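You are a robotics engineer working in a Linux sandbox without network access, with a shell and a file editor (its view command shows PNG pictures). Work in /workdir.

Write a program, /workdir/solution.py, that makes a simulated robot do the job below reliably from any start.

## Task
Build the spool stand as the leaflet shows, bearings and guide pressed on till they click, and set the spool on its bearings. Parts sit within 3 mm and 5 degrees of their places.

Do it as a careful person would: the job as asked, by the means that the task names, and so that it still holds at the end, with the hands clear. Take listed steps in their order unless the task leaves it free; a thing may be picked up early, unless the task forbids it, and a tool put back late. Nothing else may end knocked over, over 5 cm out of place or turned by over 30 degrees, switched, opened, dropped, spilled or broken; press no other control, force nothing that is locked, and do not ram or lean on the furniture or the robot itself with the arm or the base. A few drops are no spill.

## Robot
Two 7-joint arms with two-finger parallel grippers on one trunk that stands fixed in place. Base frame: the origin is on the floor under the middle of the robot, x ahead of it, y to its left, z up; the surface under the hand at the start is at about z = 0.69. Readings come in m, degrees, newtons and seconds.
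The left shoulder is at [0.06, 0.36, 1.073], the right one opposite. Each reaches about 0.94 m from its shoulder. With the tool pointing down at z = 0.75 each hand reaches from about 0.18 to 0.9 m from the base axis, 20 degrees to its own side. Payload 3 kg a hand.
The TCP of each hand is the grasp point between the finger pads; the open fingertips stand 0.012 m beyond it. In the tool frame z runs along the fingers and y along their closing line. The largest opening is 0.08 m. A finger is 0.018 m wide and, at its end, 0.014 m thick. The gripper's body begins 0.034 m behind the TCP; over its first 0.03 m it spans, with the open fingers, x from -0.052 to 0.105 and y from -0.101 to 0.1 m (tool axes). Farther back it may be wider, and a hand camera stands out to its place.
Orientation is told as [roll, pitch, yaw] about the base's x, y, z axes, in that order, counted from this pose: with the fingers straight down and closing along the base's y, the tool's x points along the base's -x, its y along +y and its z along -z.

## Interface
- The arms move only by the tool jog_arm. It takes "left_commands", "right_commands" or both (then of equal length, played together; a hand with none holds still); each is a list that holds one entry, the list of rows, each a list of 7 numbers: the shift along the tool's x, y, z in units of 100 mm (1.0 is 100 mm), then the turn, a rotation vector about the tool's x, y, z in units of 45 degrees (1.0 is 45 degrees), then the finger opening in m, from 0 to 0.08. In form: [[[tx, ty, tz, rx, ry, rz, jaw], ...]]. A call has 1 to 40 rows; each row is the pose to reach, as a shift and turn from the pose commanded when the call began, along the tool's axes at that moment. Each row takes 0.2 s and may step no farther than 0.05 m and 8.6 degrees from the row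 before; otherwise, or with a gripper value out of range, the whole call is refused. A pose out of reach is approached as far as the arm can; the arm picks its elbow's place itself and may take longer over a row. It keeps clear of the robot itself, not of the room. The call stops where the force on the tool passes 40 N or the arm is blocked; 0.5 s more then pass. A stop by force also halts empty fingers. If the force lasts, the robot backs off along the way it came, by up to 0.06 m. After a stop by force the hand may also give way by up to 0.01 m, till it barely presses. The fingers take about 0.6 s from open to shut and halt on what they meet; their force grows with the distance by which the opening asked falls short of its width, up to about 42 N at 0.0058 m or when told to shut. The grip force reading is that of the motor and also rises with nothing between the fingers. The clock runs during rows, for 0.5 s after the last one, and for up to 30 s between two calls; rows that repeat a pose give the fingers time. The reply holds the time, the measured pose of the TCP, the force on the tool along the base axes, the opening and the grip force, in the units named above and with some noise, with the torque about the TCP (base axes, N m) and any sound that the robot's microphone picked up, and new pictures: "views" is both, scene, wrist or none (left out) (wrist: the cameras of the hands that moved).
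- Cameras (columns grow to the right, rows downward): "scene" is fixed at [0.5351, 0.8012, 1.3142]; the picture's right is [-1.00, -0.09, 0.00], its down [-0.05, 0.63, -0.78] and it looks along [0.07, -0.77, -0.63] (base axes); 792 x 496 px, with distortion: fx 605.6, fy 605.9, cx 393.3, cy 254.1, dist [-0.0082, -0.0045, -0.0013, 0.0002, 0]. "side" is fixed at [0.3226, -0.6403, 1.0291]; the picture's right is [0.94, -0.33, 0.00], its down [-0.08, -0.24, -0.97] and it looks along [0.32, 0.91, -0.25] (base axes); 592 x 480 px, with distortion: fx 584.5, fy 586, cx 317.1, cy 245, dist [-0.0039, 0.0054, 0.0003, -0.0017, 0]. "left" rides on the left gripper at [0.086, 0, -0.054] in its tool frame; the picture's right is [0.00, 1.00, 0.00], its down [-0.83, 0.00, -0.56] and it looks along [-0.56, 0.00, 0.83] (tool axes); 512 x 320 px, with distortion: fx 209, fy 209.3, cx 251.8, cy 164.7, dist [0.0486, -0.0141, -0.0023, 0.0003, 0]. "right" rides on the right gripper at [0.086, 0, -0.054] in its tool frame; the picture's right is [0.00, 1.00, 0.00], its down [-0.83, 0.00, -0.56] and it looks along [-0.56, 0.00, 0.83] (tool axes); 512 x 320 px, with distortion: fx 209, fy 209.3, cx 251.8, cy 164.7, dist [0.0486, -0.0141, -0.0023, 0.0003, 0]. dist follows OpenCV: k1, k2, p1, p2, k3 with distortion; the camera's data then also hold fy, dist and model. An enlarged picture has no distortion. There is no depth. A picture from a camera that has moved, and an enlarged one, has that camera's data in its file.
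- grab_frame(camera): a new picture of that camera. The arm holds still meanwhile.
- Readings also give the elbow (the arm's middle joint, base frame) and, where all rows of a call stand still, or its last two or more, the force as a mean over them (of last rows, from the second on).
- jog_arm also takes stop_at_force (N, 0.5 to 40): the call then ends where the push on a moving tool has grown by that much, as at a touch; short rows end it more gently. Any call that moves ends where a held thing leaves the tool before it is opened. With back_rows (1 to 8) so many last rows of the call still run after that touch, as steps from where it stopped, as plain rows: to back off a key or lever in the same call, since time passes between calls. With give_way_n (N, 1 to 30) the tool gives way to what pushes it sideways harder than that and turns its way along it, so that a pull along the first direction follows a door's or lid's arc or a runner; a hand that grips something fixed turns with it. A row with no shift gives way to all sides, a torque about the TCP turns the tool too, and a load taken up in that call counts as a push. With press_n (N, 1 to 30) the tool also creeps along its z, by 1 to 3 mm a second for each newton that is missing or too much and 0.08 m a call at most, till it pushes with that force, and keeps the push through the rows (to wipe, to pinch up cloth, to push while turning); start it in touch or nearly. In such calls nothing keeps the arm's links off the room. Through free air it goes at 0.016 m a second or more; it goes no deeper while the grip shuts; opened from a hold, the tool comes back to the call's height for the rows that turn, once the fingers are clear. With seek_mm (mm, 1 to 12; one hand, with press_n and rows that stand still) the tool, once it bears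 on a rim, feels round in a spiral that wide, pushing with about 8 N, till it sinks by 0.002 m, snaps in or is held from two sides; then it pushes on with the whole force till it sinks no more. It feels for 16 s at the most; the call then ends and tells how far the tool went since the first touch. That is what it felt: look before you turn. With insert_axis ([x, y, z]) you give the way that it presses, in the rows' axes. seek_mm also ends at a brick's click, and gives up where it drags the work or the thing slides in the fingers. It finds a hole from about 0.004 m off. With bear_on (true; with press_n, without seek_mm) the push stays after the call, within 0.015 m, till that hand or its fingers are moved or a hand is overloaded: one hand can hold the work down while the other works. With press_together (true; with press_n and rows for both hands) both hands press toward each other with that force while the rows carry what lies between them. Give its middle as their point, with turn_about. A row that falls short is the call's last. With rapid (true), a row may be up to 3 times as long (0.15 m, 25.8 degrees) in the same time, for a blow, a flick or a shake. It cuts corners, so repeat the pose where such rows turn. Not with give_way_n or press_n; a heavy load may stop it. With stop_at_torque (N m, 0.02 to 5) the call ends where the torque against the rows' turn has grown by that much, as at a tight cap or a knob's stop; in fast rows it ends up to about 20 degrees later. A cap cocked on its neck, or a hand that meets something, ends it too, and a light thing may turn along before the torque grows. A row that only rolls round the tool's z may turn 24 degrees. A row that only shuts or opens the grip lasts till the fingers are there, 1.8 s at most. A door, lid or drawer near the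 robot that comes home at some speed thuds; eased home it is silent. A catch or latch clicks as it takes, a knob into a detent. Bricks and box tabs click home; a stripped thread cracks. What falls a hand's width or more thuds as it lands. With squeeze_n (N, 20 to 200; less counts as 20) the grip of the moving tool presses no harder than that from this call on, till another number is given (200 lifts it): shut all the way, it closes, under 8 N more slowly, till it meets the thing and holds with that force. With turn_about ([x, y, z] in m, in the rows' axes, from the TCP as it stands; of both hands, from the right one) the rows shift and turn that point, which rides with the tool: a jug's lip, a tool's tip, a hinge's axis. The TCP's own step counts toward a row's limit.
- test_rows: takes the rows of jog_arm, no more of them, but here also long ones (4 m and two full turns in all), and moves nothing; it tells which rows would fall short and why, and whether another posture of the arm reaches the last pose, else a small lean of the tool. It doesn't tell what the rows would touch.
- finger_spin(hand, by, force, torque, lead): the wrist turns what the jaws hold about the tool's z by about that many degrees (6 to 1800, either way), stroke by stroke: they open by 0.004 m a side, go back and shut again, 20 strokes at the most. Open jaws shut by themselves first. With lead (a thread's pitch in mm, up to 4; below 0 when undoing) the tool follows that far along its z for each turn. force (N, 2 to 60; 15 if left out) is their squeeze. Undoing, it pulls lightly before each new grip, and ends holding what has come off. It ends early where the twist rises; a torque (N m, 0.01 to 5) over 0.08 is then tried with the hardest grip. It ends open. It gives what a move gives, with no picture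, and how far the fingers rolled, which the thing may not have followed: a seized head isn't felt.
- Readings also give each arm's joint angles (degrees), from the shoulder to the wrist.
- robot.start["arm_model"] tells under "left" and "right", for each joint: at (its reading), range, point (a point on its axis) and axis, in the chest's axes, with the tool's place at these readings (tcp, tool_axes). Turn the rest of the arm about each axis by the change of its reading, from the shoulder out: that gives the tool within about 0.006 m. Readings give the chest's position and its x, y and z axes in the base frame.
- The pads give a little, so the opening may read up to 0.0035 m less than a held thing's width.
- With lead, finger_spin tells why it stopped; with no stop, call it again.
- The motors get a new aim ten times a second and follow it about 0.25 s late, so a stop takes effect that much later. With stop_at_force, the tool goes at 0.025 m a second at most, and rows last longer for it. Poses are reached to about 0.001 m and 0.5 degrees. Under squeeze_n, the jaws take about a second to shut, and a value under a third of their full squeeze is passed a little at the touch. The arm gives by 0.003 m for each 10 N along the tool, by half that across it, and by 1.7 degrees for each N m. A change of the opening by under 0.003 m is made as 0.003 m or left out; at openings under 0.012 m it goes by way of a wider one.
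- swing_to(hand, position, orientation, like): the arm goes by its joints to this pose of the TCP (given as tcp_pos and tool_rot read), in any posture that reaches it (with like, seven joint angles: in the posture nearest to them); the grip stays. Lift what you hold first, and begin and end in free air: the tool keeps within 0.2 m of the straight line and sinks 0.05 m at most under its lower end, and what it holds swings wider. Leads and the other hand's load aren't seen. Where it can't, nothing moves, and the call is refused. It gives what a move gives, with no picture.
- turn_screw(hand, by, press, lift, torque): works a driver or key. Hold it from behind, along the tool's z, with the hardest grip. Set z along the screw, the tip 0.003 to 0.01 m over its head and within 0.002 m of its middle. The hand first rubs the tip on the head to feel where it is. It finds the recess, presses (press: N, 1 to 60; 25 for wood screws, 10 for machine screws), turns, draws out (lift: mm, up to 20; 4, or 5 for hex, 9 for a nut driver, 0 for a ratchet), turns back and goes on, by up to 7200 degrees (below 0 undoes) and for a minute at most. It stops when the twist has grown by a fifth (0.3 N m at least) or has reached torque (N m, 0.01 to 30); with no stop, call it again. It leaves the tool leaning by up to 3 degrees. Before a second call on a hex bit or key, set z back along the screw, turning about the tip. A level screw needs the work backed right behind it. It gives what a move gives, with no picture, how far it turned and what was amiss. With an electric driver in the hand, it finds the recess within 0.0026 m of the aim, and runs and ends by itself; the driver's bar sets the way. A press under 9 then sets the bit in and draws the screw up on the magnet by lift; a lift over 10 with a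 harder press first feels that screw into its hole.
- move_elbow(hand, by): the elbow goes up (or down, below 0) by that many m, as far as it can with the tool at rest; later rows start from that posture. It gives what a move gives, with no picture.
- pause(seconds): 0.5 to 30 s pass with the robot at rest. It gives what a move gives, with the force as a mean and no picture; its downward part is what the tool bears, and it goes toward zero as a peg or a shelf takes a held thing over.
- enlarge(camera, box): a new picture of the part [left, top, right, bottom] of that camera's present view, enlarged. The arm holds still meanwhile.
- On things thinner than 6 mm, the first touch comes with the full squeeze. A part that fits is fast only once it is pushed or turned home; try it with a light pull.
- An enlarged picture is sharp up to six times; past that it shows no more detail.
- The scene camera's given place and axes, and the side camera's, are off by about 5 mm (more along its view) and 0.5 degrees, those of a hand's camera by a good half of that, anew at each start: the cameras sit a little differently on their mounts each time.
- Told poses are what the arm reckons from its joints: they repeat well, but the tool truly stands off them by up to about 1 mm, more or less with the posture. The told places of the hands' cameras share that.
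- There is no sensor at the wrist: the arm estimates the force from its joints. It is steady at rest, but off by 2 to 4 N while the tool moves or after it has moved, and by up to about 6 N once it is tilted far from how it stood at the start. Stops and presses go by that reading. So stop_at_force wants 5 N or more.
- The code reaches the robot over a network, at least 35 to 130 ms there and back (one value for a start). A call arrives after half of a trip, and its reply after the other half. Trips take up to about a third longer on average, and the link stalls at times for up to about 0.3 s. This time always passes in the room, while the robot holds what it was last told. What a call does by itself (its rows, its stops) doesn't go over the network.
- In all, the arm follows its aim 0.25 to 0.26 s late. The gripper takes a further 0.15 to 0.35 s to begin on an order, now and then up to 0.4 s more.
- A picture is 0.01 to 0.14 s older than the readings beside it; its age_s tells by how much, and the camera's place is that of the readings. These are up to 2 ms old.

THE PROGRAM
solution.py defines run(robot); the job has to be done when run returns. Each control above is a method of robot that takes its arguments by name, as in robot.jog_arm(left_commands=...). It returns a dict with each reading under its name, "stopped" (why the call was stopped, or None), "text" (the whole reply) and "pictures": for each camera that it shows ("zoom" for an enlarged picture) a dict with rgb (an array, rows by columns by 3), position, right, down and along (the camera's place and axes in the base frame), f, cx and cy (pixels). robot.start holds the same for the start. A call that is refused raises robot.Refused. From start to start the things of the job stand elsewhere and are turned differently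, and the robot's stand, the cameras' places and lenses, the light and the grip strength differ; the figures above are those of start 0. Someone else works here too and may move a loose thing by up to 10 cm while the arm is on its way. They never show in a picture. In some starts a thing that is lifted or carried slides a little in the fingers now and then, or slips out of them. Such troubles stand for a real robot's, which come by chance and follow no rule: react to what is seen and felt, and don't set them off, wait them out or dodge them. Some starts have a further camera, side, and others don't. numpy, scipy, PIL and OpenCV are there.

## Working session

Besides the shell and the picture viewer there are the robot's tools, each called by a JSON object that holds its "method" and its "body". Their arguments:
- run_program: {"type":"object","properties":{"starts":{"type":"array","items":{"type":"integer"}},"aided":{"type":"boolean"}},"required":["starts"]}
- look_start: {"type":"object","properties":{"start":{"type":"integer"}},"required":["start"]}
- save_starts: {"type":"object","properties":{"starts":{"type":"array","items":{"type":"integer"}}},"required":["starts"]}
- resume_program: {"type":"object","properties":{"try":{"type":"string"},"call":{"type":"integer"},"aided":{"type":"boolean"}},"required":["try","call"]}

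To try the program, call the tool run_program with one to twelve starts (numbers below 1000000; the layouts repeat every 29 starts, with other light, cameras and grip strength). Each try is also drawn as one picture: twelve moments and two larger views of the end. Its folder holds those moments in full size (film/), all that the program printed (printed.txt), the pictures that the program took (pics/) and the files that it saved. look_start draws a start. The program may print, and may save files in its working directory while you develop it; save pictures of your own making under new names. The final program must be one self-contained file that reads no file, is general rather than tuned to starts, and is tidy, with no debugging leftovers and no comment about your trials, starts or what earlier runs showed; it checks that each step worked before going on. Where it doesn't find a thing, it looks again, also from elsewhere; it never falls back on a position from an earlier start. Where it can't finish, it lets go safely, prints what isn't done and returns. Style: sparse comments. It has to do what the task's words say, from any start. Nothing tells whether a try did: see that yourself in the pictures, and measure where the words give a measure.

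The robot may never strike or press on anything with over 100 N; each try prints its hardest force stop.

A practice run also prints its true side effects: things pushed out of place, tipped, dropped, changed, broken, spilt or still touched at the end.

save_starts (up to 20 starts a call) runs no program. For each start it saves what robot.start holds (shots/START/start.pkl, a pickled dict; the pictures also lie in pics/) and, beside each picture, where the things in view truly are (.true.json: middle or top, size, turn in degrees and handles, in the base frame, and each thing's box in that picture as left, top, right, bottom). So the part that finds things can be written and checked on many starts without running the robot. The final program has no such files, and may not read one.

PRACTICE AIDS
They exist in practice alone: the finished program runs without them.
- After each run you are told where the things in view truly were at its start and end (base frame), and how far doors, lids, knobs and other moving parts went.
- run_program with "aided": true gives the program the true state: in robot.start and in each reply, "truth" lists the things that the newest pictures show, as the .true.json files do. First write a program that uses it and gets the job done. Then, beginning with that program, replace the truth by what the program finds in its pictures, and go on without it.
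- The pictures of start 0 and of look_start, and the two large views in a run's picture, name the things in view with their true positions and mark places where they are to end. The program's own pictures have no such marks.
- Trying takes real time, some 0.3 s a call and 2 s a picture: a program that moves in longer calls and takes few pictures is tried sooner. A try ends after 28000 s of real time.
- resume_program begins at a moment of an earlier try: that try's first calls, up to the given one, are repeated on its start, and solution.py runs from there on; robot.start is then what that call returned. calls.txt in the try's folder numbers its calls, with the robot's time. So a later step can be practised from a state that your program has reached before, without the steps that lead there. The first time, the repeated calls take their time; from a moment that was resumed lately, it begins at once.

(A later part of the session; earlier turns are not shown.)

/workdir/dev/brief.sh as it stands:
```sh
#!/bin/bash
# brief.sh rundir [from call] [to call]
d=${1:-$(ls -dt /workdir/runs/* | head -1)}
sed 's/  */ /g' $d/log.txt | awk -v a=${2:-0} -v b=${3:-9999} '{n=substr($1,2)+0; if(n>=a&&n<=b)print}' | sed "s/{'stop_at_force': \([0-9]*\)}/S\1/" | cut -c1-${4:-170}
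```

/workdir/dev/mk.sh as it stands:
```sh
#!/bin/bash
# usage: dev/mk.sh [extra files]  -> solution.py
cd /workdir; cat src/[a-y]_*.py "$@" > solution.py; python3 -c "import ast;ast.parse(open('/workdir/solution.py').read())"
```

```bash
cd /workdir; sed -n 331,700p src/h_job.py; cat src/z_run.py; cat dev/hooks.py dev/x_run.py
```

```text
def frame_corner(s):
    return np.array([-s * 0.06, PLATE / 2, 0])


def spool_grasp(lean):
    return turn("y", lean / 2) @ hold((0, 0, 0.054), 0, lean / 2)


class Job(Bench):
    def fetch_bearing(self):
        """Takes the nearest bearing; first those that are not on a peg."""
        def pegged(bearing):
            return abs(bearing.height - PEG_LEVEL) < 1e-6

        for bearing in sorted(self.room.all("bearing"), key=lambda b: (not b.askew, pegged(b), -b.place[1])):
            grasps = round_grasps(-0.0035 * UP, 0.008 if pegged(bearing) else 0.0098)
            if not pegged(bearing):
                grasps += [grasp @ shift(x, 0, 0) for x in (-0.0035, 0.0035) for grasp in grasps[:72]]
            try:
                return self.pick(self.left, bearing, grasps, 0.04, (0.017, 0.024))
            except NoRoom:
                continue
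            except Missing:
                self.room.things.remove(bearing)
        for bearing in itertools.filterfalse(pegged, self.room.all("bearing")):
            self.nudge(bearing)
        raise Trouble("no loose bearing is to be had")

    def set_bearing(self, frame, pin):
        """After a miss it tries further along the camera's view, where the picture tells least."""
        arm = self.left

        def tool(yaw, height, along=0):
            at = frame.level @ flat(*pin + UP * (PIN_TOP + BEARING_HEIGHT + height), yaw) @ inv(arm.load.at)
            return shift(*heading(bearing_of(at[:3, 0])) * along) @ at

        yaw = 30 * self.best(arm, [tool(yaw, 0) for yaw in range(0, 360, 30)], 0.034, [frame])
        self.travel(arm, tool(yaw, 0.012))
        for along in (0, 0.0012, -0.0012, 0.0024, -0.0024):
            self.see_load(arm)
            self.see(arm, frame)
            arm.move(tool(yaw, 0.002, along), step=0.003)
            if self.lower(arm, tool(yaw, -0.006, along), 8, MM) < 0.0035:
                return self.let_go(arm, 0.034, 0.015)
            arm.move(tool(yaw, 0.012), step=0.004)
        raise Trouble("the bearing does not go onto its pin")

    def check_pins(self, frame):
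        """The gaps of a frame's bearings. A bearing that lies cocked on a pin is noted as a loose one."""
        arm, tools = self.left, [raised(frame.level @ frame_grasps(s)[0], 0.05) for s in (-1, 1)]
        self.travel(arm, tools[self.best(arm, tools, OPEN)], OPEN)
        picture = self.see(arm, frame)
        gaps = bearing_gaps(picture, frame.at)
        frame.points = frame_cloud([gap is not None for gap in gaps])
        for pin in (put(frame.level, pin + UP * 0.016) for pin, gap in zip(PINS, gaps) if gap is None and self.troubled):
            at, share = any_bearing(picture, pin, 0.012)
            if share > AGREEMENT["bearing"]:
                twins = [bearing for bearing in self.room.all("bearing") if apart(bearing.at, at)[0] < 0.018]
                self.room.things = [thing for thing in self.room.things if thing not in twins] + [Thing("bearing", at, askew=True)]
        return gaps

    def fit_bearings(self, frame):
        """Each bearing is pressed at least once: one that has merely dropped onto its pin looks seated."""
        for again in range(4):
            gaps = self.check_pins(frame)
            if again and all(gap is not None and gap < 0.0012 for gap in gaps):
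                return
            for pin, gap in zip(PINS, gaps):
                if gap is None:
                    self.fetch_bearing()
                    frame.points = np.concatenate([frame.points, CLOUDS["bearing"] + pin + UP * BEARING_TOP])
                    self.set_bearing(frame, pin)
                if not again or gap is None or gap >= 0.0012:
                    self.press(put(frame.level, pin + UP * BEARING_TOP), range(0, 360, 30), 0.012, 34, frame)
        raise Trouble("the bearings do not go home")

    def insert_cost(self, hole, corner, pitch, grasp):
        tools = [self.base.level @ hole @ at @ grasp for at in (np.eye(4), leaning(corner, 12, pitch))]
        return self.costs(self.left, tools, 0.03, [self.base]).clip(0, 500).sum()

    def insert(self, hole, foot, corner, pitch, moves):
        """Corner first: it dips into the hole till it touches; then the moves draw it against the walls and stand it up.

        A move gives mm beyond the hole's corner, mm below the touch, roll and pitch. Where they jam, the moves are
        repeated higher up. Returns how deep the part then goes."""
        arm, sign = self.left, np.sign(corner)

        def tool(dx, dy, depth, roll=0, tip=0):
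            at = shift(*np.array([sign[0] * dx, sign[1] * dy, -depth]) * MM) @ leaning(corner, roll, tip)
            return self.base.level @ hole @ at @ inv(arm.load.at @ foot)

        arm.move(tool(-2.5, -2.5, -4, 12, pitch), step=0.004)
        touch = 4 - self.lower(arm, tool(-2.5, -2.5, 4, 12, pitch), 6, MM) / MM
        way = [np.linspace(a, b, 5)[1:] for a, b in zip([(-2.5, -2.5, 0, 12, pitch), *moves], moves)]
        for level in (touch, touch - 2):
            if not arm.feel(*(tool(*move + (0, 0, level, 0, 0)) for move in np.concatenate(way)), step=MM, stop_at_force=25):
                break
        return 0.008 - self.lower(arm, tool(moves[-1][0] - 0.5, moves[-1][1] - 0.5, 8), 8, MM)

    def fetch_frame(self, hole):
        """Fits a frame's bearings and passes it from hand to hand till the left one holds it upright."""
        left, right = self.arms
        if not self.room.all("frame"):
            raise Trouble("no loose frame is in sight")
        frame = min(self.room.all("frame"), key=lambda frame: (not frame.askew, frame.place[1]))
        if not frame.askew:
            self.fit_bearings(frame)
        self.fitted = True
        s = min((-1, 1), key=lambda s: self.insert_cost(hole, frame_corner(s), 5, inv(FRAME_FOOT) @ frame_grasps(s)[2]))
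        waist, end, faces = frame_grasps(s)
        if tilt_of(frame.level) > 90:
            waist, end = (OVER @ grasp for grasp in frame_grasps(-s)[:2])
        self.pick(left, frame, self.waist_grasps(frame, s), 0.036, (0.015, 0.025))
        self.travel(left, FRAME_MEETING @ inv(waist) @ inv(left.load.at))
        self.hand_over(left, right, end, 0.03, (0.004, 0.011), 0.036)
        right.move(FRAME_MEETING @ inv(faces) @ inv(right.load.at))
        self.hand_over(right, left, faces, 0.03, (0.004, 0.011), 0.03)
        self.travel(right, REST["right"])

    def stand_frame(self, hole):
        arm = self.left
        if not arm.load:
            self.clear_frames()
            self.place_base()
            self.fetch_frame(hole)
        for _ in range(3):
            self.travel(arm, self.base.level @ raised(hole, 0.016) @ inv(arm.load.at @ FRAME_FOOT))
            self.see_load(arm)
            self.see(arm, self.base)
            if self.insert(hole, FRAME_FOOT, frame_corner(-np.sign(arm.load.at[0, 0])), 5, INTO_SLOT) > 0.0045:
                return self.let_go(arm, 0.022, 0.045)
        raise Trouble("the frame does not go into its slot")

    def build_side(self, side):
        """A press on the frame's waist tells whether it is in its slot; one that stands proud is set in anew."""
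        arm, hole = self.left, flat(SLOT_X, side * SLOT_Y, 0, 90 - 90 * side)
        seat = raised(hole, -SLOT_DEPTH) @ inv(FRAME_FOOT)
        for _ in range(3):
            if side not in self.built:
                self.stand_frame(hole)
                self.built[side] = Thing("frame", seat)
            self.see(arm, self.base)
            yaw = bearing_of(self.base.at[:3, 0])
            proud = self.press(put(self.base.level @ seat, 0.02 * Y), (yaw, yaw + 180), 0, 15, self.base)
            if abs(proud) < 0.002:
                self.fitted = False
                return
            del self.built[side]
            if proud < 0:
                break
            self.room.things.append(Thing("frame", self.base.level @ raised(seat, proud), askew=True))
            self.pick(arm, self.room.things[-1], [shift(0, MM, 0) @ frame_grasps(s)[2] for s in (-1, 1)], 0.024, (0.004, 0.011))
        raise Trouble("the frame does not sit in its slot")

    def feel_foot(self, beside):
        """The camera sees the held guide edge-on; a touch on the base tells how far along that view its foot is."""
        arm = self.left
        self.travel(arm, self.base.level @ raised(beside, 0.016) @ inv(arm.load.at))
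        self.see_load(arm)
        self.see(arm, self.base)
        tool = self.base.level @ beside @ inv(arm.load.at)
        longer = self.lower(arm, raised(tool, -0.012), 6, MM) - 0.012
        view = arm.load.place - arm.mount[:3, 3]
        arm.load.at = shift(*view * longer / -(tool[2, :3] @ view)) @ arm.load.at
        arm.feel(raised(arm.aim, 0.006), step=0.004)

    def stand_guide(self):
        arm = self.left
        if not arm.load:
            guide = self.room.one("guide")
            for _ in range(5):
                guide = self.move_aside(guide) if guide.askew else guide
            grasps = [hold((0, 0, 0.062), yaw, lean) for yaw in (90, -90) for lean in range(0, 41, 5)]
            self.pick(arm, guide, grasps, 0.034, (0.006, 0.013))
        holes = [flat(SOCKET_X, 0, 0, yaw) for yaw in (0, 180)]
        corners = np.array(list(itertools.product((-0.005, 0.005), (-0.005, 0.005), [0])))
        hole, corner = min(itertools.product(holes, corners), key=lambda way: self.insert_cost(*way, 12, inv(arm.load.at)))
        near_side = np.sign(put(inv(self.base.level @ hole), arm.shoulder)[1])
        for _ in range(4):
            self.feel_foot(hole @ shift(0, -0.016 * near_side, 0))
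            depth = self.insert(hole, np.eye(4), corner, 12, INTO_SOCKET)
            if depth > 0.0025:
                self.push_down(raised(arm.aim, depth - SOCKET_DEPTH), 34)
                return self.let_go(arm, 0.03, 0.04)
        raise Trouble("the guide does not go into its socket")

    def plant_guide(self):
        arm = self.left
        if "guide" not in self.built:
            arm.sounds = ""
            self.stand_guide()
            self.built["guide"] = Thing("guide", shift(SOCKET_X, 0, -SOCKET_DEPTH))
        if "snap" not in arm.sounds:
            top = put(self.base.level, (SOCKET_X, 0, EYE + 0.011 - SOCKET_DEPTH))
            if abs(self.press(top, range(0, 360, 30), 0, 38, self.base)) > 0.002:
                del self.built["guide"]
                raise Trouble("the guide does not click home")

    def fetch_spool(self):
        left, right = self.arms
        spool, widths = self.room.one("spool"), (0.04, 0.05)
        grasps = [spool_grasp(lean) @ flip for lean in range(-50, 51, 5) for flip in (np.eye(4), FLIP)]
        if self.costs(left, [spool.level @ g for g in grasps], OPEN, [spool]).min() < 60:
            return self.pick(left, spool, grasps, OPEN, widths)
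        self.travel(left, REST["left"])
        self.pick(right, spool, grasps, OPEN, widths)
        self.travel(right, SPOOL_MEETING @ turn("y", -50) @ spool_grasp(0))
        at = right.pose @ right.load.at
        wanted = pose(SPOOL_MEETING[:3, :3], at[:3, 3]) @ turn("y", 50) @ spool_grasp(0) @ FLIP
        self.hand_over(right, left, inv(at) @ wanted, OPEN, widths, OPEN)
        self.travel(right, REST["right"])

    def spool_seated(self):
        arm, spool, seat = self.left, self.room.one("spool"), self.seat
        if apart(spool.at, seat)[0] > 0.04:
            return False
        views = [raised(seat @ spool_grasp(lean) @ flip, 0.06) for lean in (0, 20, -20) for flip in (np.eye(4), FLIP)]
        self.travel(arm, min(views, key=lambda view: self.costs(arm, [view], OPEN)[0] + apart(view, arm.aim)[1]), OPEN)
        self.see(arm, spool)
        off = inv(seat) @ spool.at
        return (abs(off[:3, 3]) < (0.012, 0.008, 0.006)).all() and abs(off[1, 1]) > np.cos(np.radians(5))

    def lower_spool(self):
        """One flange first, which pushes its frame upright, as the frames can lean inward."""
        arm = self.left
        seats = [flat(SLOT_X, 0, SPOOL_HEIGHT, yaw) @ turn("y", roll) for yaw in (0, 180) for roll in range(-180, 180, 10)]
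        seat = seats[self.best(arm, [self.base.level @ at @ inv(arm.load.at) for at in seats], OPEN, [self.base])]

        def tool(side, out, up, roll=0):
            pivot = np.array([SLOT_X, side * 0.023, 0.025])
            tilt = shift(*pivot + (0, side * out * MM, up * MM)) @ turn("x", -side * roll) @ shift(*-pivot)
            return self.base.level @ tilt @ seat @ inv(arm.load.at)

        views = [tool(side, 130, 20) @ shift(0.04, 0, 0) for side in (1, -1)]
        views.sort(key=lambda view: self.costs(arm, [view], arm.width)[0] + 100 * apart(view, arm.aim)[0])
        for side in (1, -1, 1):
            self.travel(arm, views[0])
            self.see_load(arm)
            if np.linalg.norm(arm.load.place) > 0.063:
                raise Trouble("the spool has slid out to the fingertips")
            self.see(arm, self.base)
            self.travel(arm, tool(side, -4, 30, 12))
            arm.feel(tool(side, -4, 7.5, 12), tool(side, 3.5, 7.5, 12), tool(side, 3.5, 7.5), tool(side, 0.5, 5), step=0.0015)
            if self.lower(arm, tool(side, 0.3, -7), 7, MM) < 0.011:
                self.room.things.append(Thing("spool", arm.pose @ arm.load.at, askew=True))
                return self.let_go(arm, OPEN, 0.05)
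            arm.feel(tool(side, 0, 40), step=0.005)
        raise Trouble("the spool does not go between the frames")

    def load_spool(self):
        if not self.left.load:
            if self.spool_seated():
                return
            self.fetch_spool()
        self.lower_spool()
        if not self.spool_seated():
            raise Trouble("the spool does not rest on its bearings")

    def attempt(self, name, step):
        trouble = None
        for _ in range(TRIES):
            try:
                if trouble:
                    load = self.left.load
                    self.recover(isinstance(trouble, Missing) and load and load.kind != "bearing")
                step()
                return True
            except self.mishaps as why:
                trouble = why
                print(f"{name}: {why}")
        return False

    def withdraw(self):
        for arm in self.arms:
            with contextlib.suppress(*self.mishaps):
                self.back_off(arm)
            with contextlib.suppress(*self.mishaps):
                if arm.load:
                    self.put_away(arm)
            with contextlib.suppress(*self.mishaps):
                if arm.load:
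                    self.lower(arm, raised(arm.aim, TABLE - put(arm.pose, arm.load.cloud)[:, 2].min() - 0.01), 6)
                    self.let_go(arm, min(OPEN, arm.width + 0.016))
                self.travel(arm, REST[arm.name])

    def work(self):
        steps = [("finding the parts", lambda: (self.calibrate(), self.look_round())),
                 ("the first frame", lambda: self.build_side(1)), ("the second frame", lambda: self.build_side(-1)),
                 ("the guide", self.plant_guide), ("the spool", self.load_spool)]
        while steps and self.attempt(*steps[0]):
            del steps[0]
        self.withdraw()
        print("Not done: " + ", ".join(name for name, _ in steps) if steps else "The stand is built and carries the spool.")


def run(robot):
    Job(robot).work()


# ---- development hooks
import pickle, time as _time
np.set_printoptions(precision=2, suppress=True, linewidth=200)
_log = open('log.txt', 'w'); _n = [0]; _calls=[0]
def log(*a):
    __import__('builtins').print(f'[{_calls[0]}]', *a, file=_log); _log.flush()
def P(p):
    return f'{np.round(p[:3,3]*1000,2)} rpy{np.round(Rotation.from_matrix(p[:3,:3]).as_euler("xyz",degrees=True),2)}'
_fit = fit
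def fit(picture, shape, guess, slack, reach, *a, **k):
    pictures = [picture]
    at, share = _fit(picture, shape, guess, slack, reach, *a, **k)
    _n[0] += 1
    for j, p in enumerate(pictures):
        im = p.rgb[:, :, ::-1].clip(0, 255).astype(np.uint8).copy()
        pt = shape.seen_from(put(inv(at), p.camera[:3, 3]))[0]
        for u in p.project(put(at, pt)):
            if abs(u).max() < 5000: cv2.circle(im, tuple(np.round(u).astype(int)), 1, (0, 255, 0), -1)
        cv2.putText(im, f'{share:.2f}', (440, 15), 0, 0.5, (0, 255, 255))
        cv2.imwrite(f'fit{_n[0]:03d}_{j}.jpg', im)
    d = untwist(inv(guess) @ at)
    log(f'fit{_n[0]}', shape.colour, f'share {share:.2f}', P(at), 'moved', d[:3] * 1000, np.degrees(d[3:]))
    pickle.dump(([dict(vars(p), rgb=p.rgb.clip(0,255).astype(np.uint8)) for p in pictures], guess, slack, reach, at), open(f'fit{_n[0]:03d}.pkl', 'wb'))
    return at, share
class Spy:
    def __init__(s, robot): s.robot, s.start, s.Refused = robot, robot.start, robot.Refused; s.truth = list(robot.start.get('truth', []))
    def __getattr__(s, name):
        def call(**k):
            r = getattr(s.robot, name)(**k); _calls[0] += 1
            if r.get('truth'): s.truth = r['truth']
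            if name not in ('enlarge', 'grab_frame', 'test_rows'):
                h = k.get('hand') or ('left' if 'left_commands' in k else 'right')
                extra = [l for l in r['text'].split('\n') if not l.startswith(('time', 'left_', 'right_', 'chest','stops so far')) and 'joints allow' not in l]
                log('   ', name[:3], h[0], f"t={r['time']}", np.array(r[h + '_tcp_pos']) * 1000, np.array(r[h + '_tool_rot']), 'F', np.array(r[h + '_ft_force']), 'w', r[h + '_gripper_width'], 'q', np.array(r[h + '_joint angles']).astype(int)[[2, 3, 6]], *(['HEARD', {a: b for a, b in r.items() if 'heard' in a or 'sound' in a}] if 'heard' in r['text'] else []),
                    {a: b for a, b in k.items() if 'commands' not in a} or '', ' | '.join(extra).replace('the force on the tool changed by as much as was asked; the commanded pose now lies on the row\'s line, as far along as the tool got','touch')[:300])
            return r
        return call
def truth(robot, name):
    return [t for t in robot.start['truth'] if name in t['name']]
def tframe(t):
    return flat(*t['centre'][:2], 0.694, t['yaw']) @ shift(0, -0.025, 0)
def tool(point, yaw, lean=0):
    return flat(*point, yaw) @ turn('y', lean) @ DOWN
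def snap(arm, name, points=None, margin=0.01):
    p = arm.photo(points, margin); cv2.imwrite(name + '.png', p.rgb[:, :, ::-1].clip(0, 255).astype(np.uint8)); return p
def settle(arm, target, tol=0.15 * MM):
    for _ in range(5):
        e = target[:3, 3] - arm.pose[:3, 3]
        if np.linalg.norm(e) < tol: break
        arm.move(shift(*e) @ arm.aim)
def resumed(robot, n):
    robot = Spy(robot); s = pickle.load(open(f'/workdir/shots/{n}/start.pkl', 'rb'))
    robot.start = {**s, **{k: v for k, v in robot.start.items() if k != 'pictures'}}
    return robot

_near = fit_near
def fit_near(picture, shape, guess, slack, reach, others):
    global fit
    at, share = fit(picture, shape, guess, slack, reach)
    if share < 0.72:
        keep, fit = fit, _fit
        far, more = _near(picture, shape, guess, slack, reach, others); fit = keep
        if more > share: log('<< near', round(share, 2), round(more, 2), np.round(apart(guess, far), 3)); fit(picture, shape, far, slack, reach / 4); return far, more
    return at, share
def _traced(cls, name):
    f = getattr(cls, name)
    def g(self, *a, **k):
        log('>>', name, *[getattr(x, 'kind', getattr(x, 'name', '')) or (x if isinstance(x, (int, float)) else '') for x in a])
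        if name in _SAVE: save_state(self)
        try: r = f(self, *a, **k)
        except Trouble as e: log('!!', name, e); raise
        if name in ('look_round',): log('ROOM', *[f'{t.kind}{np.round(t.place*1000).astype(int)}{bearing_of(t.at[:3,0]):.0f}' + (f'/tilt{tilt_of(t.at):.0f}' if t.askew else '') for t in self.room.things if t.kind not in ('cradle','leaflet','board') and abs(t.height-PEG_LEVEL)>1e-6])
        if name == 'make_out': log('<< make_out', a[0].kind, P(a[0].at), a[0].askew, f'tilt {tilt_of(a[0].at):.0f}')
        if name == 'spool_seated' and self.room.all('spool'): log('<< seated', r, P(inv(self.base.level @ shift(SLOT_X, 0, SPOOL_HEIGHT)) @ self.room.one('spool').at))
        if name in ('press', 'lower', 'insert'): log('<<', name, round(float(r) * 1000, 2))
        return r
    setattr(cls, name, g)
for _name in 'nudge check_pins look_round move_aside put_away make_out place_base fit_bearings fetch_bearing set_bearing insert build_side plant_guide load_spool press lower pick hand_over set_down see_load recover feel_foot find_bearings fetch_frame spool_seated lower_spool'.split(): _traced(Job, _name)
_SAVE = 'move_aside place_base fit_bearings set_bearing build_side plant_guide load_spool hand_over recover feel_foot insert look_round'.split()
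_gaps = bearing_gaps
def bearing_gaps(*a):
    r = _gaps(*a); log('<< gaps', [x if x is None else round(float(x) * 1000, 2) for x in r]); return r
_quiet = [False]
_any = any_pose
def any_pose(picture, kind):
    global fit
    keep, fit = fit, _fit
    t = _time.time(); at, share = _any(picture, kind); fit = keep
    _n[0] += 1; log(f'any{_n[0]}', kind, f'share {share:.2f} {_time.time()-t:.1f}s')
    pickle.dump(([dict(vars(picture), rgb=picture.rgb.clip(0,255).astype(np.uint8))], kind, None, None, at), open(f'any{_n[0]:03d}.pkl', 'wb'))
    im = picture.rgb[:, :, ::-1].clip(0, 255).astype(np.uint8).copy(); im[picture.hidden > 0] //= 2
    if at is not None:
        for u in picture.project(put(at, SHAPES[kind].seen_from(put(inv(at), picture.camera[:3, 3]))[0])): cv2.circle(im, tuple(np.round(u).astype(int)), 1, (0, 255, 0), -1)
    cv2.putText(im, f'{share:.2f}', (440, 15), 0, 0.5, (0, 255, 255)); cv2.imwrite(f'any{_n[0]:03d}.jpg', im)
    return at, share
def _dump(t): return t and (t.kind, t.at, t.askew, t.height)
def _undump(d):
    if d: t = Thing(*d[:3]); t.height = d[3]; return t
def save_state(j):
    pics = {a.name: dict(j.left.robot.start['pictures'][a.name], rgb=None) for a in j.arms}
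    pickle.dump(dict(pics=pics, top=j.room.top, fitted=j.fitted, things=[_dump(t) for t in j.room.things], built={k: _dump(t) for k, t in j.built.items()}, readings={k: v for k, v in j.left.readings.items() if k not in ('pictures', 'truth')},
        arms=[dict(mount=a.mount, white=a.white, aim=a.aim, jaw=a.jaw, held=getattr(a, 'held', 0), load=_dump(a.load)) for a in j.arms]), open(f'state{_calls[0]:03d}.pkl', 'wb'))
def restore(robot, run, call):
    st = pickle.load(open(f'/workdir/runs/{run}/state{call:03d}.pkl', 'rb')); robot = Spy(robot); _calls[0] = call
    robot.start = {**st['readings'], **robot.start, 'pictures': {k: dict(p, rgb=np.zeros((320, 512, 3))) for k, p in st['pics'].items()}}
    j = Job(robot); j.troubled = True; j.room.top, j.fitted = st["top"], st["fitted"]; j.room.things = [_undump(t) for t in st['things']]; j.built.update({k: _undump(t) for k, t in st['built'].items()})
    for b in j.room.all('base'): b.parts = j.built.values()
    for a, d in zip(j.arms, st['arms']): a.__dict__.update(d, load=_undump(d['load']))
    return j
_play = Arm.play
def play(self, path, **o):
    r = _play(self, path, **o)
    d = self.pose[:3, 3] - self.aim[:3, 3]
    if np.linalg.norm(d) > 0.0015: log('      off', np.round(d * 1000, 1), round(apart(self.aim, self.pose)[1], 1))
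    return r
Arm.play = play
def _once(name):
    f = globals()[name]
    def g(picture, *a):
        global fit
        if fit is _fit: return f(picture, *a)
        keep, fit = fit, _fit
        try: at, share = f(picture, *a)
        finally: fit = keep
        _n[0] += 1; log(f'fit{_n[0]}', name, f'share {share:.2f}', P(at), f'tilt {tilt_of(at):.0f}')
        im = picture.rgb[:, :, ::-1].clip(0, 255).astype(np.uint8).copy()
        for u in picture.project(BEARING.points(at)):
            if abs(u).max() < 5000: cv2.circle(im, tuple(np.round(u).astype(int)), 1, (0, 255, 0), -1)
        cv2.putText(im, f'{share:.2f}', (440, 15), 0, 0.5, (0, 255, 255)); cv2.imwrite(f'fit{_n[0]:03d}_0.jpg', im)
        pickle.dump(([dict(vars(picture), rgb=picture.rgb.clip(0,255).astype(np.uint8))], a, None, None, at), open(f'fit{_n[0]:03d}.pkl', 'wb'))
        return at, share
    globals()[name] = g
_once('fit_bearing'); _once('any_bearing')

class Halt(Exception): pass
_tr=[0]
def print(*a):
    import builtins; builtins.print(*a); log('PRINT', *a)
    _tr[0] += not any(w in str(a) for w in ('forced', 'slipped', 'built'))
    if _tr[0] > 4: raise Halt
def run(robot):
    try: Job(Spy(robot)).work()
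    except Halt: pass
```

```bash
cd /workdir; dev/mk.sh dev/hooks.py dev/x_run.py; cd dev; (nohup python3 dry.py - 0 > /tmp/dry_all.txt 2>&1 &); cat sum.sh ev.sh
```

```text
#!/bin/bash
# sum.sh rundir [from] [to]: condensed events
/workdir/dev/ev.sh "$1" ${2:-0} ${3:-9999} 260 | grep -v -E '>> (set_bear|recover|build_side|load_sp|spool_se|put_away|hand_over|feel_foot|lower_sp|plant)|HEARD|<< press|seated False' | sed 's/spool\[[^]]*\][-0-9]* //; s/rpy//' | cut -c1-170
#!/bin/bash
# ev.sh rundir [from] [to]: events only
sed 's/  */ /g' /workdir/runs/$1/log.txt | awk -v a=${2:-0} -v b=${3:-9999} '{n=substr($1,2)+0; if(n>=a&&n<=b)print}' | grep -E '>>|<<|ROOM|any[0-9]|FORCED|PRINT|HEARD' | grep -v -E 'lower |see_load|find_bear|>> (make_out|look_round|set_down|fetch_|fit_bear|press|insert|place_base)' | sed 's/.*HEARD/   HEARD/; s/{.heard.*} heard://' | cut -c1-${4:-150}
```

{"method": "run_program", "body": {"starts": [44,45,46,47,48,49], "aided": true}}

```text
start 44: the program ran to its end; ended at 935 s after 383 calls; force stops 0; side effects: none; picture: runs/051_start44/film.png
truly, at the start (base frame, m): stand base middle [0.809, -0.104, 0.698], turned 159.0 degrees; side frame middle [0.641, 0.193, 0.699], turned -96.0 degrees; side frame middle [0.728, 0.201, 0.699], turned -86.0 degrees; sample spool middle [0.815, -0.254, 0.766], turned -19.0 degrees; ball bearing middle [0.67, -0.018, 0.705], turned -95.0 degrees; ball bearing middle [0.665, -0.071, 0.705], turned -95.0 degrees; ball bearing middle [0.661, -0.124, 0.705], turned -95.0 degrees; ball bearing middle [0.656, -0.177, 0.705], turned -95.0 degrees; filament guide middle [0.651, -0.23, 0.733], turned -95.0 degrees; peg board middle [0.661, -0.124, 0.699], turned -95.0 degrees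; spool cradle middle [0.815, -0.254, 0.698], turned -19.0 degrees
truly, at the end (base frame, m): stand base middle [0.719, 0.153, 0.698], turned 141.0 degrees; side frame middle [0.743, 0.164, 0.721], turned -39.0 degrees; side frame middle [0.714, 0.127, 0.721], turned 141.0 degrees; sample spool middle [0.728, 0.145, 0.793], turned -39.0 degrees; ball bearing middle [0.748, 0.104, 0.724], turned 140.0 degrees; ball bearing middle [0.683, 0.157, 0.724], turned 140.0 degrees; ball bearing middle [0.708, 0.187, 0.724], turned -40.0 degrees; ball bearing middle [0.773, 0.134, 0.724], turned -39.0 degrees; filament guide middle [0.665, 0.198, 0.735], turned -38.0 degrees
the first frame: the frame is not where it was
The stand is built and carries the spool.

start 45: the program ran to its end; ended at 894 s after 379 calls; force stops 0; side effects: none; picture: runs/051_start45/film.png
truly, at the start (base frame, m): stand base middle [0.731, 0.044, 0.698], turned 22.0 degrees; side frame middle [0.587, 0.303, 0.699], turned 114.0 degrees; side frame middle [0.724, 0.253, 0.699], turned -80.0 degrees; sample spool middle [0.766, -0.084, 0.766], turned -4.0 degrees; ball bearing middle [0.599, 0.161, 0.705], turned -97.0 degrees; ball bearing middle [0.593, 0.108, 0.705], turned -97.0 degrees; ball bearing middle [0.587, 0.056, 0.705], turned -97.0 degrees; ball bearing middle [0.581, 0.003, 0.705], turned -97.0 degrees; filament guide middle [0.575, -0.05, 0.733], turned -97.0 degrees; spool cradle middle [0.766, -0.084, 0.698], turned -4.0 degrees; peg board middle [0.587, 0.056, 0.699], turned -97.0 degrees
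truly, at the end (base frame, m): stand base middle [0.689, 0.329, 0.698], turned 20.0 degrees; side frame middle [0.669, 0.347, 0.721], turned 20.0 degrees; side frame middle [0.685, 0.303, 0.721], turned -160.0 degrees; sample spool middle [0.677, 0.325, 0.793], turned 20.0 degrees; ball bearing middle [0.631, 0.329, 0.724], turned -160.0 degrees; ball bearing middle [0.71, 0.358, 0.724], turned -160.0 degrees; ball bearing middle [0.723, 0.321, 0.724], turned -160.0 degrees; ball bearing middle [0.645, 0.292, 0.724], turned -160.0 degrees; filament guide middle [0.754, 0.353, 0.735], turned -160.0 degrees
truly, parts that move: spare teaching panel stop button slides from 0 (shut) to 5 (open) mm: 0 at the start, 0 to 0 on the way, 0 at the end
the first frame: the frame is not where it was
The stand is built and carries the spool.

start 46: the program ran to its end; ended at 1047 s after 435 calls; force stops 0; side effects: none; picture: runs/051_start46/film.png
truly, at the start (base frame, m): stand base middle [0.758, -0.029, 0.698], turned -36.0 degrees; side frame middle [0.571, 0.193, 0.699], turned -99.0 degrees; side frame middle [0.738, 0.217, 0.699], turned -72.0 degrees; sample spool middle [0.757, -0.187, 0.766], turned -29.0 degrees; ball bearing middle [0.625, 0.007, 0.705], turned -98.0 degrees; ball bearing middle [0.618, -0.046, 0.705], turned -98.0 degrees; ball bearing middle [0.61, -0.098, 0.705], turned -98.0 degrees; ball bearing middle [0.602, -0.151, 0.705], turned -98.0 degrees; filament guide middle [0.595, -0.203, 0.733], turned -98.0 degrees; peg board middle [0.61, -0.098, 0.699], turned -98.0 degrees; spool cradle middle [0.757, -0.187, 0.698], turned -29.0 degrees; leaflet middle [0.97, -0.049, 0.823], turned -90.0 degrees
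truly, at the end (base frame, m): stand base middle [0.697, 0.145, 0.698], turned -37.0 degrees; side frame middle [0.674, 0.134, 0.721], turned 143.0 degrees; side frame middle [0.702, 0.171, 0.721], turned -37.0 degrees; sample spool middle [0.688, 0.153, 0.793], turned -36.0 degrees; ball bearing middle [0.666, 0.193, 0.724], turned -37.0 degrees; ball bearing middle [0.733, 0.143, 0.724], turned -37.0 degrees; ball bearing middle [0.71, 0.112, 0.724], turned 136.0 degrees; ball bearing middle [0.643, 0.162, 0.724], turned 141.0 degrees; filament guide middle [0.754, 0.103, 0.736], turned -37.0 degrees
the second frame: the bearing slipped out of the left hand
the second frame: the frame slipped out of the left hand
The stand is built and carries the spool.

start 47: the program ran to its end; ended at 813 s after 350 calls; force stops 0; side effects: none; picture: runs/051_start47/film.png
truly, at the start (base frame, m): stand base middle [0.739, 0.076, 0.698], turned -165.0 degrees; side frame middle [0.772, 0.248, 0.699], turned -86.0 degrees; side frame middle [0.648, 0.301, 0.699], turned -67.0 degrees; sample spool middle [0.753, -0.048, 0.766], turned -14.0 degrees; ball bearing middle [0.604, 0.12, 0.705], turned -93.0 degrees; ball bearing middle [0.602, 0.067, 0.705], turned -93.0 degrees; ball bearing middle [0.599, 0.014, 0.705], turned -93.0 degrees; ball bearing middle [0.596, -0.038, 0.705], turned -93.0 degrees; filament guide middle [0.593, -0.091, 0.733], turned -93.0 degrees; peg board middle [0.599, 0.014, 0.699], turned -93.0 degrees; spool cradle middle [0.753, -0.048, 0.698], turned -14.0 degrees
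truly, at the end (base frame, m): stand base middle [0.74, 0.23, 0.698], turned -159.0 degrees; side frame middle [0.743, 0.256, 0.721], turned 21.0 degrees; side frame middle [0.76, 0.213, 0.721], turned -159.0 degrees; sample spool middle [0.752, 0.234, 0.793], turned 21.0 degrees; ball bearing middle [0.798, 0.231, 0.724], turned -159.0 degrees; ball bearing middle [0.719, 0.201, 0.724], turned -159.0 degrees; ball bearing middle [0.705, 0.238, 0.724], turned 21.0 degrees; ball bearing middle [0.784, 0.268, 0.724], turned 21.0 degrees; filament guide middle [0.675, 0.205, 0.735], turned -159.0 degrees
the second frame: the bearing slipped out of the left hand
The stand is built and carries the spool.

start 48: the program ran to its end; ended at 965 s after 426 calls; force stops 1, the hardest at 40 N; side effects: none; picture: runs/051_start48/film.png
truly, at the start (base frame, m): stand base middle [0.818, 0.196, 0.698], turned 108.0 degrees; side frame middle [0.618, 0.299, 0.699], turned -107.0 degrees; side frame middle [0.707, 0.276, 0.699], turned 87.0 degrees; sample spool middle [0.819, -0.039, 0.766], turned 4.0 degrees; ball bearing middle [0.635, 0.161, 0.705], turned -74.0 degrees; ball bearing middle [0.65, 0.11, 0.705], turned -74.0 degrees; ball bearing middle [0.665, 0.059, 0.705], turned -74.0 degrees; ball bearing middle [0.679, 0.008, 0.705], turned -74.0 degrees; filament guide middle [0.694, -0.043, 0.733], turned -74.0 degrees; peg board middle [0.665, 0.059, 0.699], turned -74.0 degrees; spool cradle middle [0.819, -0.039, 0.698], turned 4.0 degrees
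truly, at the end (base frame, m): stand base middle [0.666, 0.327, 0.698], turned 106.0 degrees; side frame middle [0.647, 0.308, 0.721], turned 106.0 degrees; side frame middle [0.693, 0.322, 0.721], turned -74.0 degrees; sample spool middle [0.819, -0.039, 0.766], turned 4.0 degrees; ball bearing middle [0.663, 0.269, 0.724], turned 106.0 degrees; ball bearing middle [0.639, 0.35, 0.724], turned 106.0 degrees; ball bearing middle [0.677, 0.361, 0.724], turned 106.0 degrees; ball bearing middle [0.701, 0.28, 0.724], turned 106.0 degrees; filament guide middle [0.694, -0.043, 0.733], turned -74.0 degrees; peg board middle [0.665, 0.059, 0.699], turned -74.0 degrees; spool cradle middle [0.819, -0.039, 0.698], turned 4.0 degrees
the second frame: the left arm was stopped: stopped in row 1 (left hand): the force on the tool passed its limit at 40 N (the readings are from after the stop); the commanded pose is now the measured one
the second frame: there is no getting at the frame
the second frame: there is no getting at the frame
the second frame: there is no getting at the frame
the second frame: there is no getting at the frame

start 49: the program ran to its end; ended at 319 s after 145 calls; force stops 0; side effects: sp frame0 is still touched; picture: runs/051_start49/film.png
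truly, at the start (base frame, m): stand base middle [0.698, 0.027, 0.698], turned 23.0 degrees; side frame middle [0.608, 0.337, 0.699], turned -94.0 degrees; side frame middle [0.649, 0.198, 0.699], turned -43.0 degrees; sample spool middle [0.646, -0.133, 0.766], turned 11.0 degrees; ball bearing middle [0.518, 0.059, 0.705], turned -87.0 degrees; ball bearing middle [0.521, 0.006, 0.705], turned -87.0 degrees; ball bearing middle [0.524, -0.047, 0.705], turned -87.0 degrees; ball bearing middle [0.527, -0.1, 0.705], turned -87.0 degrees; filament guide middle [0.529, -0.153, 0.733], turned -87.0 degrees; spool cradle middle [0.646, -0.133, 0.698], turned 11.0 degrees; peg board middle [0.524, -0.047, 0.699], turned -87.0 degrees; roller middle [0.765, -0.539, 0.749], turned -90.0 degrees; roller middle [0.771, -0.591, 0.749], turned -90.0 degrees
truly, at the end (base frame, m): stand base middle [0.637, 0.183, 0.698], turned 33.0 degrees; side frame middle [0.696, 0.232, 0.933], turned -101.0 degrees; side frame middle [0.711, 0.449, 0.699], turned 0.0 degrees; sample spool middle [0.646, -0.133, 0.766], turned 11.0 degrees; ball bearing middle [0.698, 0.264, 0.905], turned -102.0 degrees; ball bearing middle [0.687, 0.206, 0.965], turned -101.0 degrees; ball bearing middle [0.524, -0.047, 0.705], turned -87.0 degrees; ball bearing middle [0.527, -0.1, 0.705], turned -87.0 degrees; filament guide middle [0.529, -0.153, 0.733], turned -87.0 degrees; leaflet middle [0.951, 0.064, 0.823], turned -78.0 degrees; peg board middle [0.524, -0.047, 0.699], turned -87.0 degrees; spool cradle middle [0.646, -0.133, 0.698], turned 11.0 degrees
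the first frame: the left hand did not get hold of the frame
the first frame: there is no room to set the frame down
the first frame: there is no room to set the frame down
the first frame: there is no room to set the frame down
the first frame: there is no room to set the frame down
```

```bash
cd /workdir; cat /tmp/dry_all.txt | tail -40 | cut -c1-200; dev/sum.sh 051_start48 | tail -40
```

```text
0 0  ok aside aside tow 12s
1 0  ok aside tow 11s
2 0  ok aside aside tow tow tow 12s
3 0  ok aside aside tow 11s
4 0  ok aside aside tow tow 12s
5 0  ok aside aside tow tow 14s
6 0  ok aside aside tow 11s
7 0  ok aside aside tow tow 13s
8 0  ok aside aside tow 11s
9 0  ok aside aside tow 17s
10 0  ok aside tow 11s
11 0  ok aside aside tow tow tow 14s
12 0  ok aside aside tow 17s
13 0  ok aside aside tow 13s
14 0  ok aside aside tow 16s
15 0  ok aside aside tow tow 13s
16 0  ok aside aside tow tow 16s
17 0  ok aside aside tow tow 12s
18 0  ok aside aside tow 12s
19 0  ok aside aside tow 11s
20 0  ok aside aside tow 16s
21 0  ok aside tow 11s
22 0  ok aside aside tow tow tow 13s
23 0  ok aside aside tow 7s
24 0  ok aside aside tow tow 8s
25 0  ok aside aside tow 7s
26 0  ok aside aside tow 15s
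27 0  ok aside aside tow 13s
28 0  ok aside tow 12s
[153] << gaps [None, None]
[153] >> pick left bearing 0.04 
[175] >> pick left bearing 0.04 
[199] >> check_pins frame
[203] << gaps [-0.64, -0.38]
[203] >> pick left frame 0.036 
[240] << insert 6.53
[241] PRINT the second frame: the left arm was stopped: stopped in row 1 (left hand): the force on the tool passed its limit at 40 N (the readings are from after the stop
[257] any93 frame share 0.72 4.4s
[257] << gaps [None, None]
[257] << make_out frame [699.08 323.82 695.42] [ 87.47 -0.11 106.4 ] True tilt 87
[289] ROOM base[668 327 706]106 frame[699 324 695]106/tilt87 guide[694 -44 694]-67
[289] >> move_aside frame
[289] >> pick left frame 0.036 
[289] >> nudge frame
[289] PRINT the second frame: there is no getting at the frame
[303] any106 frame share 0.61 4.6s
[303] << gaps [None, None]
[303] << make_out frame [699.32 322.64 694.97] [ 87.58 1.05 106. ] True tilt 88
[336] ROOM base[668 327 706]106 frame[699 323 695]106/tilt88 guide[694 -44 694]-74
[336] >> move_aside frame
[336] >> pick left frame 0.036 
[336] >> nudge frame
[336] PRINT the second frame: there is no getting at the frame
[350] any119 frame share 0.72 3.9s
[350] << gaps [None, None]
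[350] << make_out frame [698.9 323.82 695.26] [ 87.43 -0.61 106.47] True tilt 87
[380] ROOM base[668 328 706]106 frame[699 324 695]106/tilt87 guide[694 -44 694]-67
[380] >> move_aside frame
[380] >> pick left frame 0.036 
[380] >> nudge frame
[380] PRINT the second frame: there is no getting at the frame
[394] any132 frame share 0.62 4.0s
[394] << gaps [None, None]
[394] << make_out frame [699.47 322.79 694.49] [ 87.63 1.48 105.9 ] True tilt 88
[426] ROOM base[668 327 706]106 frame[699 323 694]106/tilt88 guide[693 -44 694]-74
[426] >> move_aside frame
[426] >> pick left frame 0.036 
[426] >> nudge frame
[426] PRINT the second frame: there is no getting at the frame
```

View /workdir/runs/051_start48/film.png

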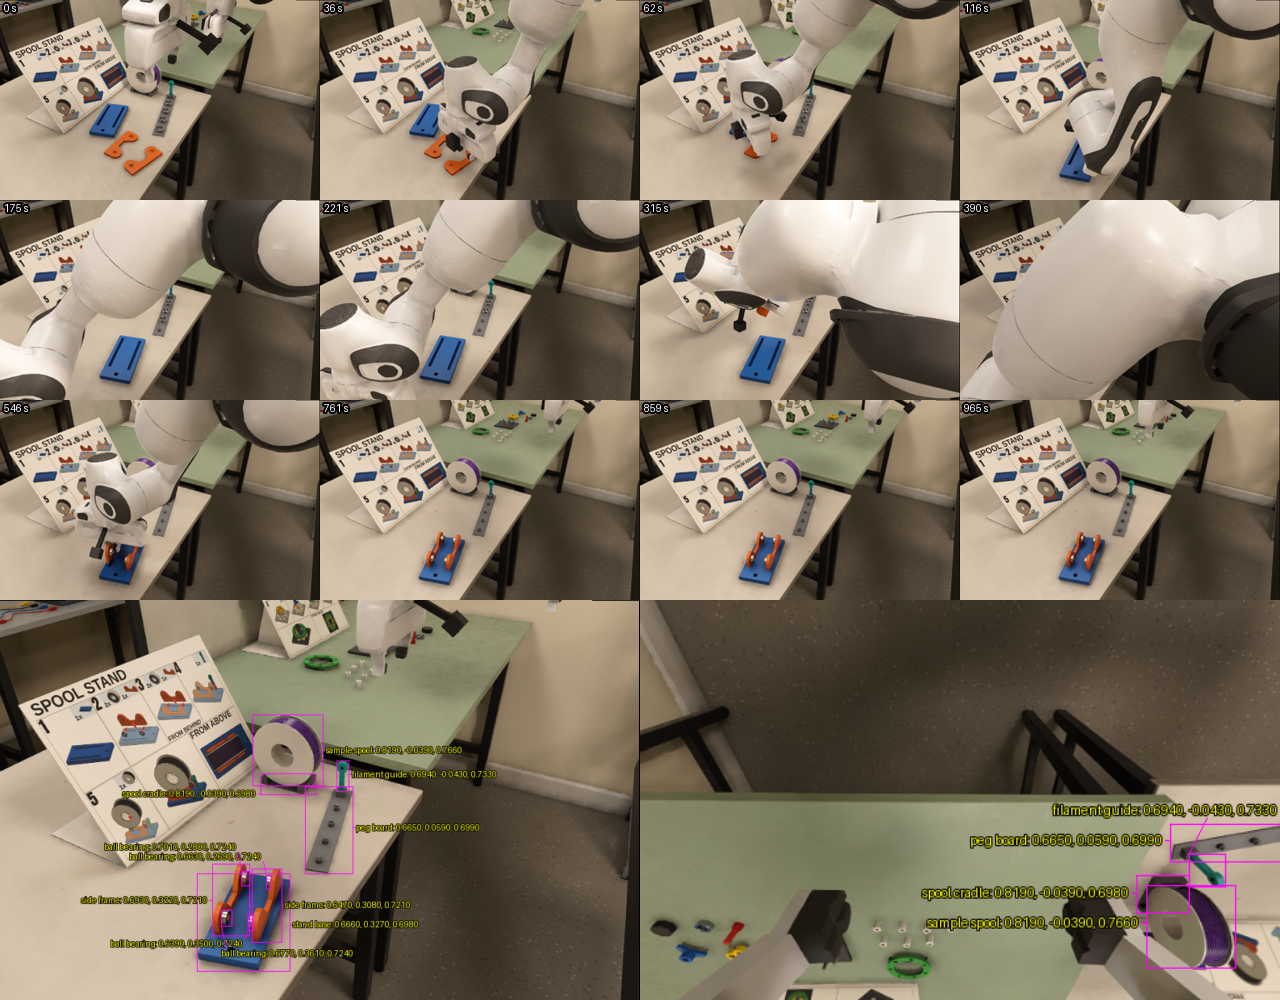

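```bash
cd /workdir; dev/brief.sh runs/051_start48 228 246 260; echo; dev/sum.sh 051_start49 | tail -22
```

```text
[228] jog r t=527.7 [689.7 183.3 873.9] [ 0.4 -44.9 80. ] F [ 1.8 0.8 -2.7] w 0.0297 q [ 17 73 -83] 
[229] jog r t=529.7 [679.1 120.5 937.7] [ 0.4 -45. 80. ] F [ 2.2 -2. -1.9] w 0.0297 q [ 19 89 -87] 
[230] jog r t=538.3 [ 421.6 -480.6 1019.3] [0.1 0.2 0.1] F [ 1.9 -0.2 0.7] w 0.0297 q [ -4 152 -16] 
[231] jog r t=539.1 [ 421.6 -480.5 1019.2] [0. 0.2 0.1] F [ 1.8 -0.3 0.7] w 0.0297 q [ -4 152 -16] 
[231] off [ 1.6 -0.5 -0.8] 0.2
[232] jog r t=540.3 [ 420.5 -480. 1020.2] [0. 0.2 0.1] F [ 2.5 -1.3 -0.9] w 0.0297 q [ -4 152 -16] 
[233] jog l t=544.0 [693.3 336.3 742.3] [ 0.4 0.3 -74.7] F [0.5 0. 0.6] w 0.0076 q [ 16 104 -57] 
[233] >> see_load left
[234] fit72 orange share 0.69 [696.79 323.21 723.07] rpy[ 90.61 -0. -74.83] moved [-2.44 1.28 0.22] [ 0.39 -0.48 0.06]
[235] fit73 blue share 0.82 [665.87 324.66 705.57] rpy[ -0.07 0.25 105.83] moved [ 0.18 -0.12 -0.43] [-0.07 0.25 -0.05]
[235] fit74 blue share 0.00 [670.19 322.24 706. ] rpy[ 0. 0. 105.83] moved [0. 0. 0.] [0. 0. 0.]
[235] fit75 blue share 0.68 [666.12 323.89 705.43] rpy[ 0.08 0.16 105.84] moved [ 2.69 -0.03 -0.57] [0.08 0.16 0. ]
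[235] fit76 blue share 0.00 [663.46 320.33 706. ] rpy[ 0. 0. 105.83] moved [0. 0. 0.] [0. 0. 0.]
[235] fit77 blue share 0.40 [668.22 324.58 704.55] rpy[ -0.12 1.1 105.75] moved [-0.71 1.26 -1.45] [-0.12 1.1 -0.08]
[235] fit78 blue share 0.81 [665.88 324.66 705.57] rpy[ -0.07 0.24 105.83] moved [ 0. -0. -0.43] [-0.07 0.24 -0. ]
[235] fit79 blue share 0.52 [664.36 323.68 704.74] rpy[ -0.07 1.16 105.52] moved [-0.52 -1.78 -1.26] [-0.07 1.16 -0.31]
[235] fit80 blue share 0.00 [668.28 328.98 706. ] rpy[ 0. 0. 105.83] moved [0. 0. 0.] [0. 0. 0.]
[235] fit81 blue share 0.45 [665.28 326.71 705.41] rpy[ -0.1 0.05 105.82] moved [-1.36 0.01 -0.59] [-0.1 0.05 -0.02]
[235] fit82 blue share 0.00 [661.55 327.07 706. ] rpy[ 0. 0. 105.83] moved [0. 0. 0.] [0. 0. 0.]
[235] >> insert 5 
[236] jog l t=547.4 [697. 334. 734.1] [-11.8 -4.8 -73.4] F [0.4 0.4 0.9] w 0.0076 q [ 23 94 -66] 
[236] off [ 1.4 -0. 0.6] 0.5
[237] jog l t=548.6 [695.6 334. 732.5] [-12.4 -4.4 -72.8] F [-0.1 -0.3 1.2] w 0.0076 q [ 22 93 -65] 
[237] >> lower left 6 0.001
[238] jog l t=551.0 [695.8 334.2 726.9] [-12.4 -4.1 -72.9] F [0.4 0.1 4.4] w 0.0076 q [ 22 93 -65] S6 
[238] << lower 1.42
[239] jog l t=559.2 [693. 336.4 718.9] [ -0.4 -0.3 -73.9] F [-0.8 0.4 3.9] w 0.0076 q [ 15 102 -57] S25 
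[239] >> lower left 8 0.001
[240] jog l t=560.2 [692.9 336.3 718.7] [ -0.3 -0.4 -73.9] F [0.4 1.3 4.7] w 0.0076 q [ 15 102 -57] S8 
[240] off [0.3 0.5 1.5] 0.7
[240] << lower 1.47
[240] << insert 6.53
[241] jog l t=561.2 [692.1 336.4 718.3] [ -0.4 0.1 -73.8] F [0.4 0.2 1. ] w 0.0216 q [ 15 102 -57] stopped in row 1 (left hand): the force on the tool passed its limit at 40 N (the readings are from after the stop); the commanded pose is now the measured one
[241] !! build_side the left arm was stopped: stopped in row 1 (left hand): the force on the tool passed its limit at 40 N (the readings are from after the stop); the commanded pose is now the measured one
[241] PRINT the second frame: the left arm was stopped: stopped in row 1 (left hand): the force on the tool passed its limit at 40 N (the readings are from after the stop); the commanded pose is now the measured one
[241] >> recover False
[242] jog l t=562.8 [692.1 336.4 718.3] [ -0.4 0.1 -73.8] F [0.1 0.4 0.5] w 0.0336 q [ 15 102 -57] 
[243] jog l t=564.6 [692.7 336.6 778.5] [ -0.4 0.1 -73.8] F [ 1.1 -0.1 -0.4] w 0.0336 q [ 18 105 -58] 
[243] off [-0.1 1. 1.3] 0.4
[244] mov l t=565.7 [692.9 336.8 778.6] [ -0.4 0. -73.8] F [ 0.4 -0.8 0.3] w 0.0336 q [ 8 106 -65] {'hand': 'left', 'by': 0.2} left hand out of reach, approached as far as the arm can: row 1
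[245] mov r t=566.5 [ 420.5 -479.9 1020.1] [0. 0.2 0.1] F [ 1.6 -0.1 0.3] w 0.0297 q [ -4 152 -16] {'hand': 'right', 'by': 0.2} right hand out of reach, approached as far as the arm can: row 1
[246] jog r t=568.1 [ 420.5 -479.9 1020.1] [0. 0.2 0.1] F [ 1.6 -0.1 0.3] w 0.0297 q [ -4 152 -16] 
[246] >> look_round

[17] ROOM base[696 27 706]23 frame[629 178 694]-43 frame[580 337 694]-94 guide[ 529 -153 694]-89
[17] >> move_aside frame
[17] >> pick left frame 0.036 
[28] >> move_aside frame
[28] >> pick left frame 0.036 
[54] ROOM base[635 183 706]33 frame[530 409 694]-90 frame[707 422 694]-0 guide[ 527 -153 694]-87
[54] >> check_pins frame
[57] << gaps [None, None]
[57] >> pick left bearing 0.04 
[78] >> pick left bearing 0.04 
[98] >> check_pins frame
[102] << gaps [-0.5, -0.18]
[102] >> pick left frame 0.036 
[123] << near 0.66 0.79 [0.02 6.8 ]
[126] PRINT the first frame: the left hand did not get hold of the frame
[133] PRINT the first frame: there is no room to set the frame down
[137] PRINT the first frame: there is no room to set the frame down
[141] PRINT the first frame: there is no room to set the frame down
[145] PRINT the first frame: there is no room to set the frame down
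```

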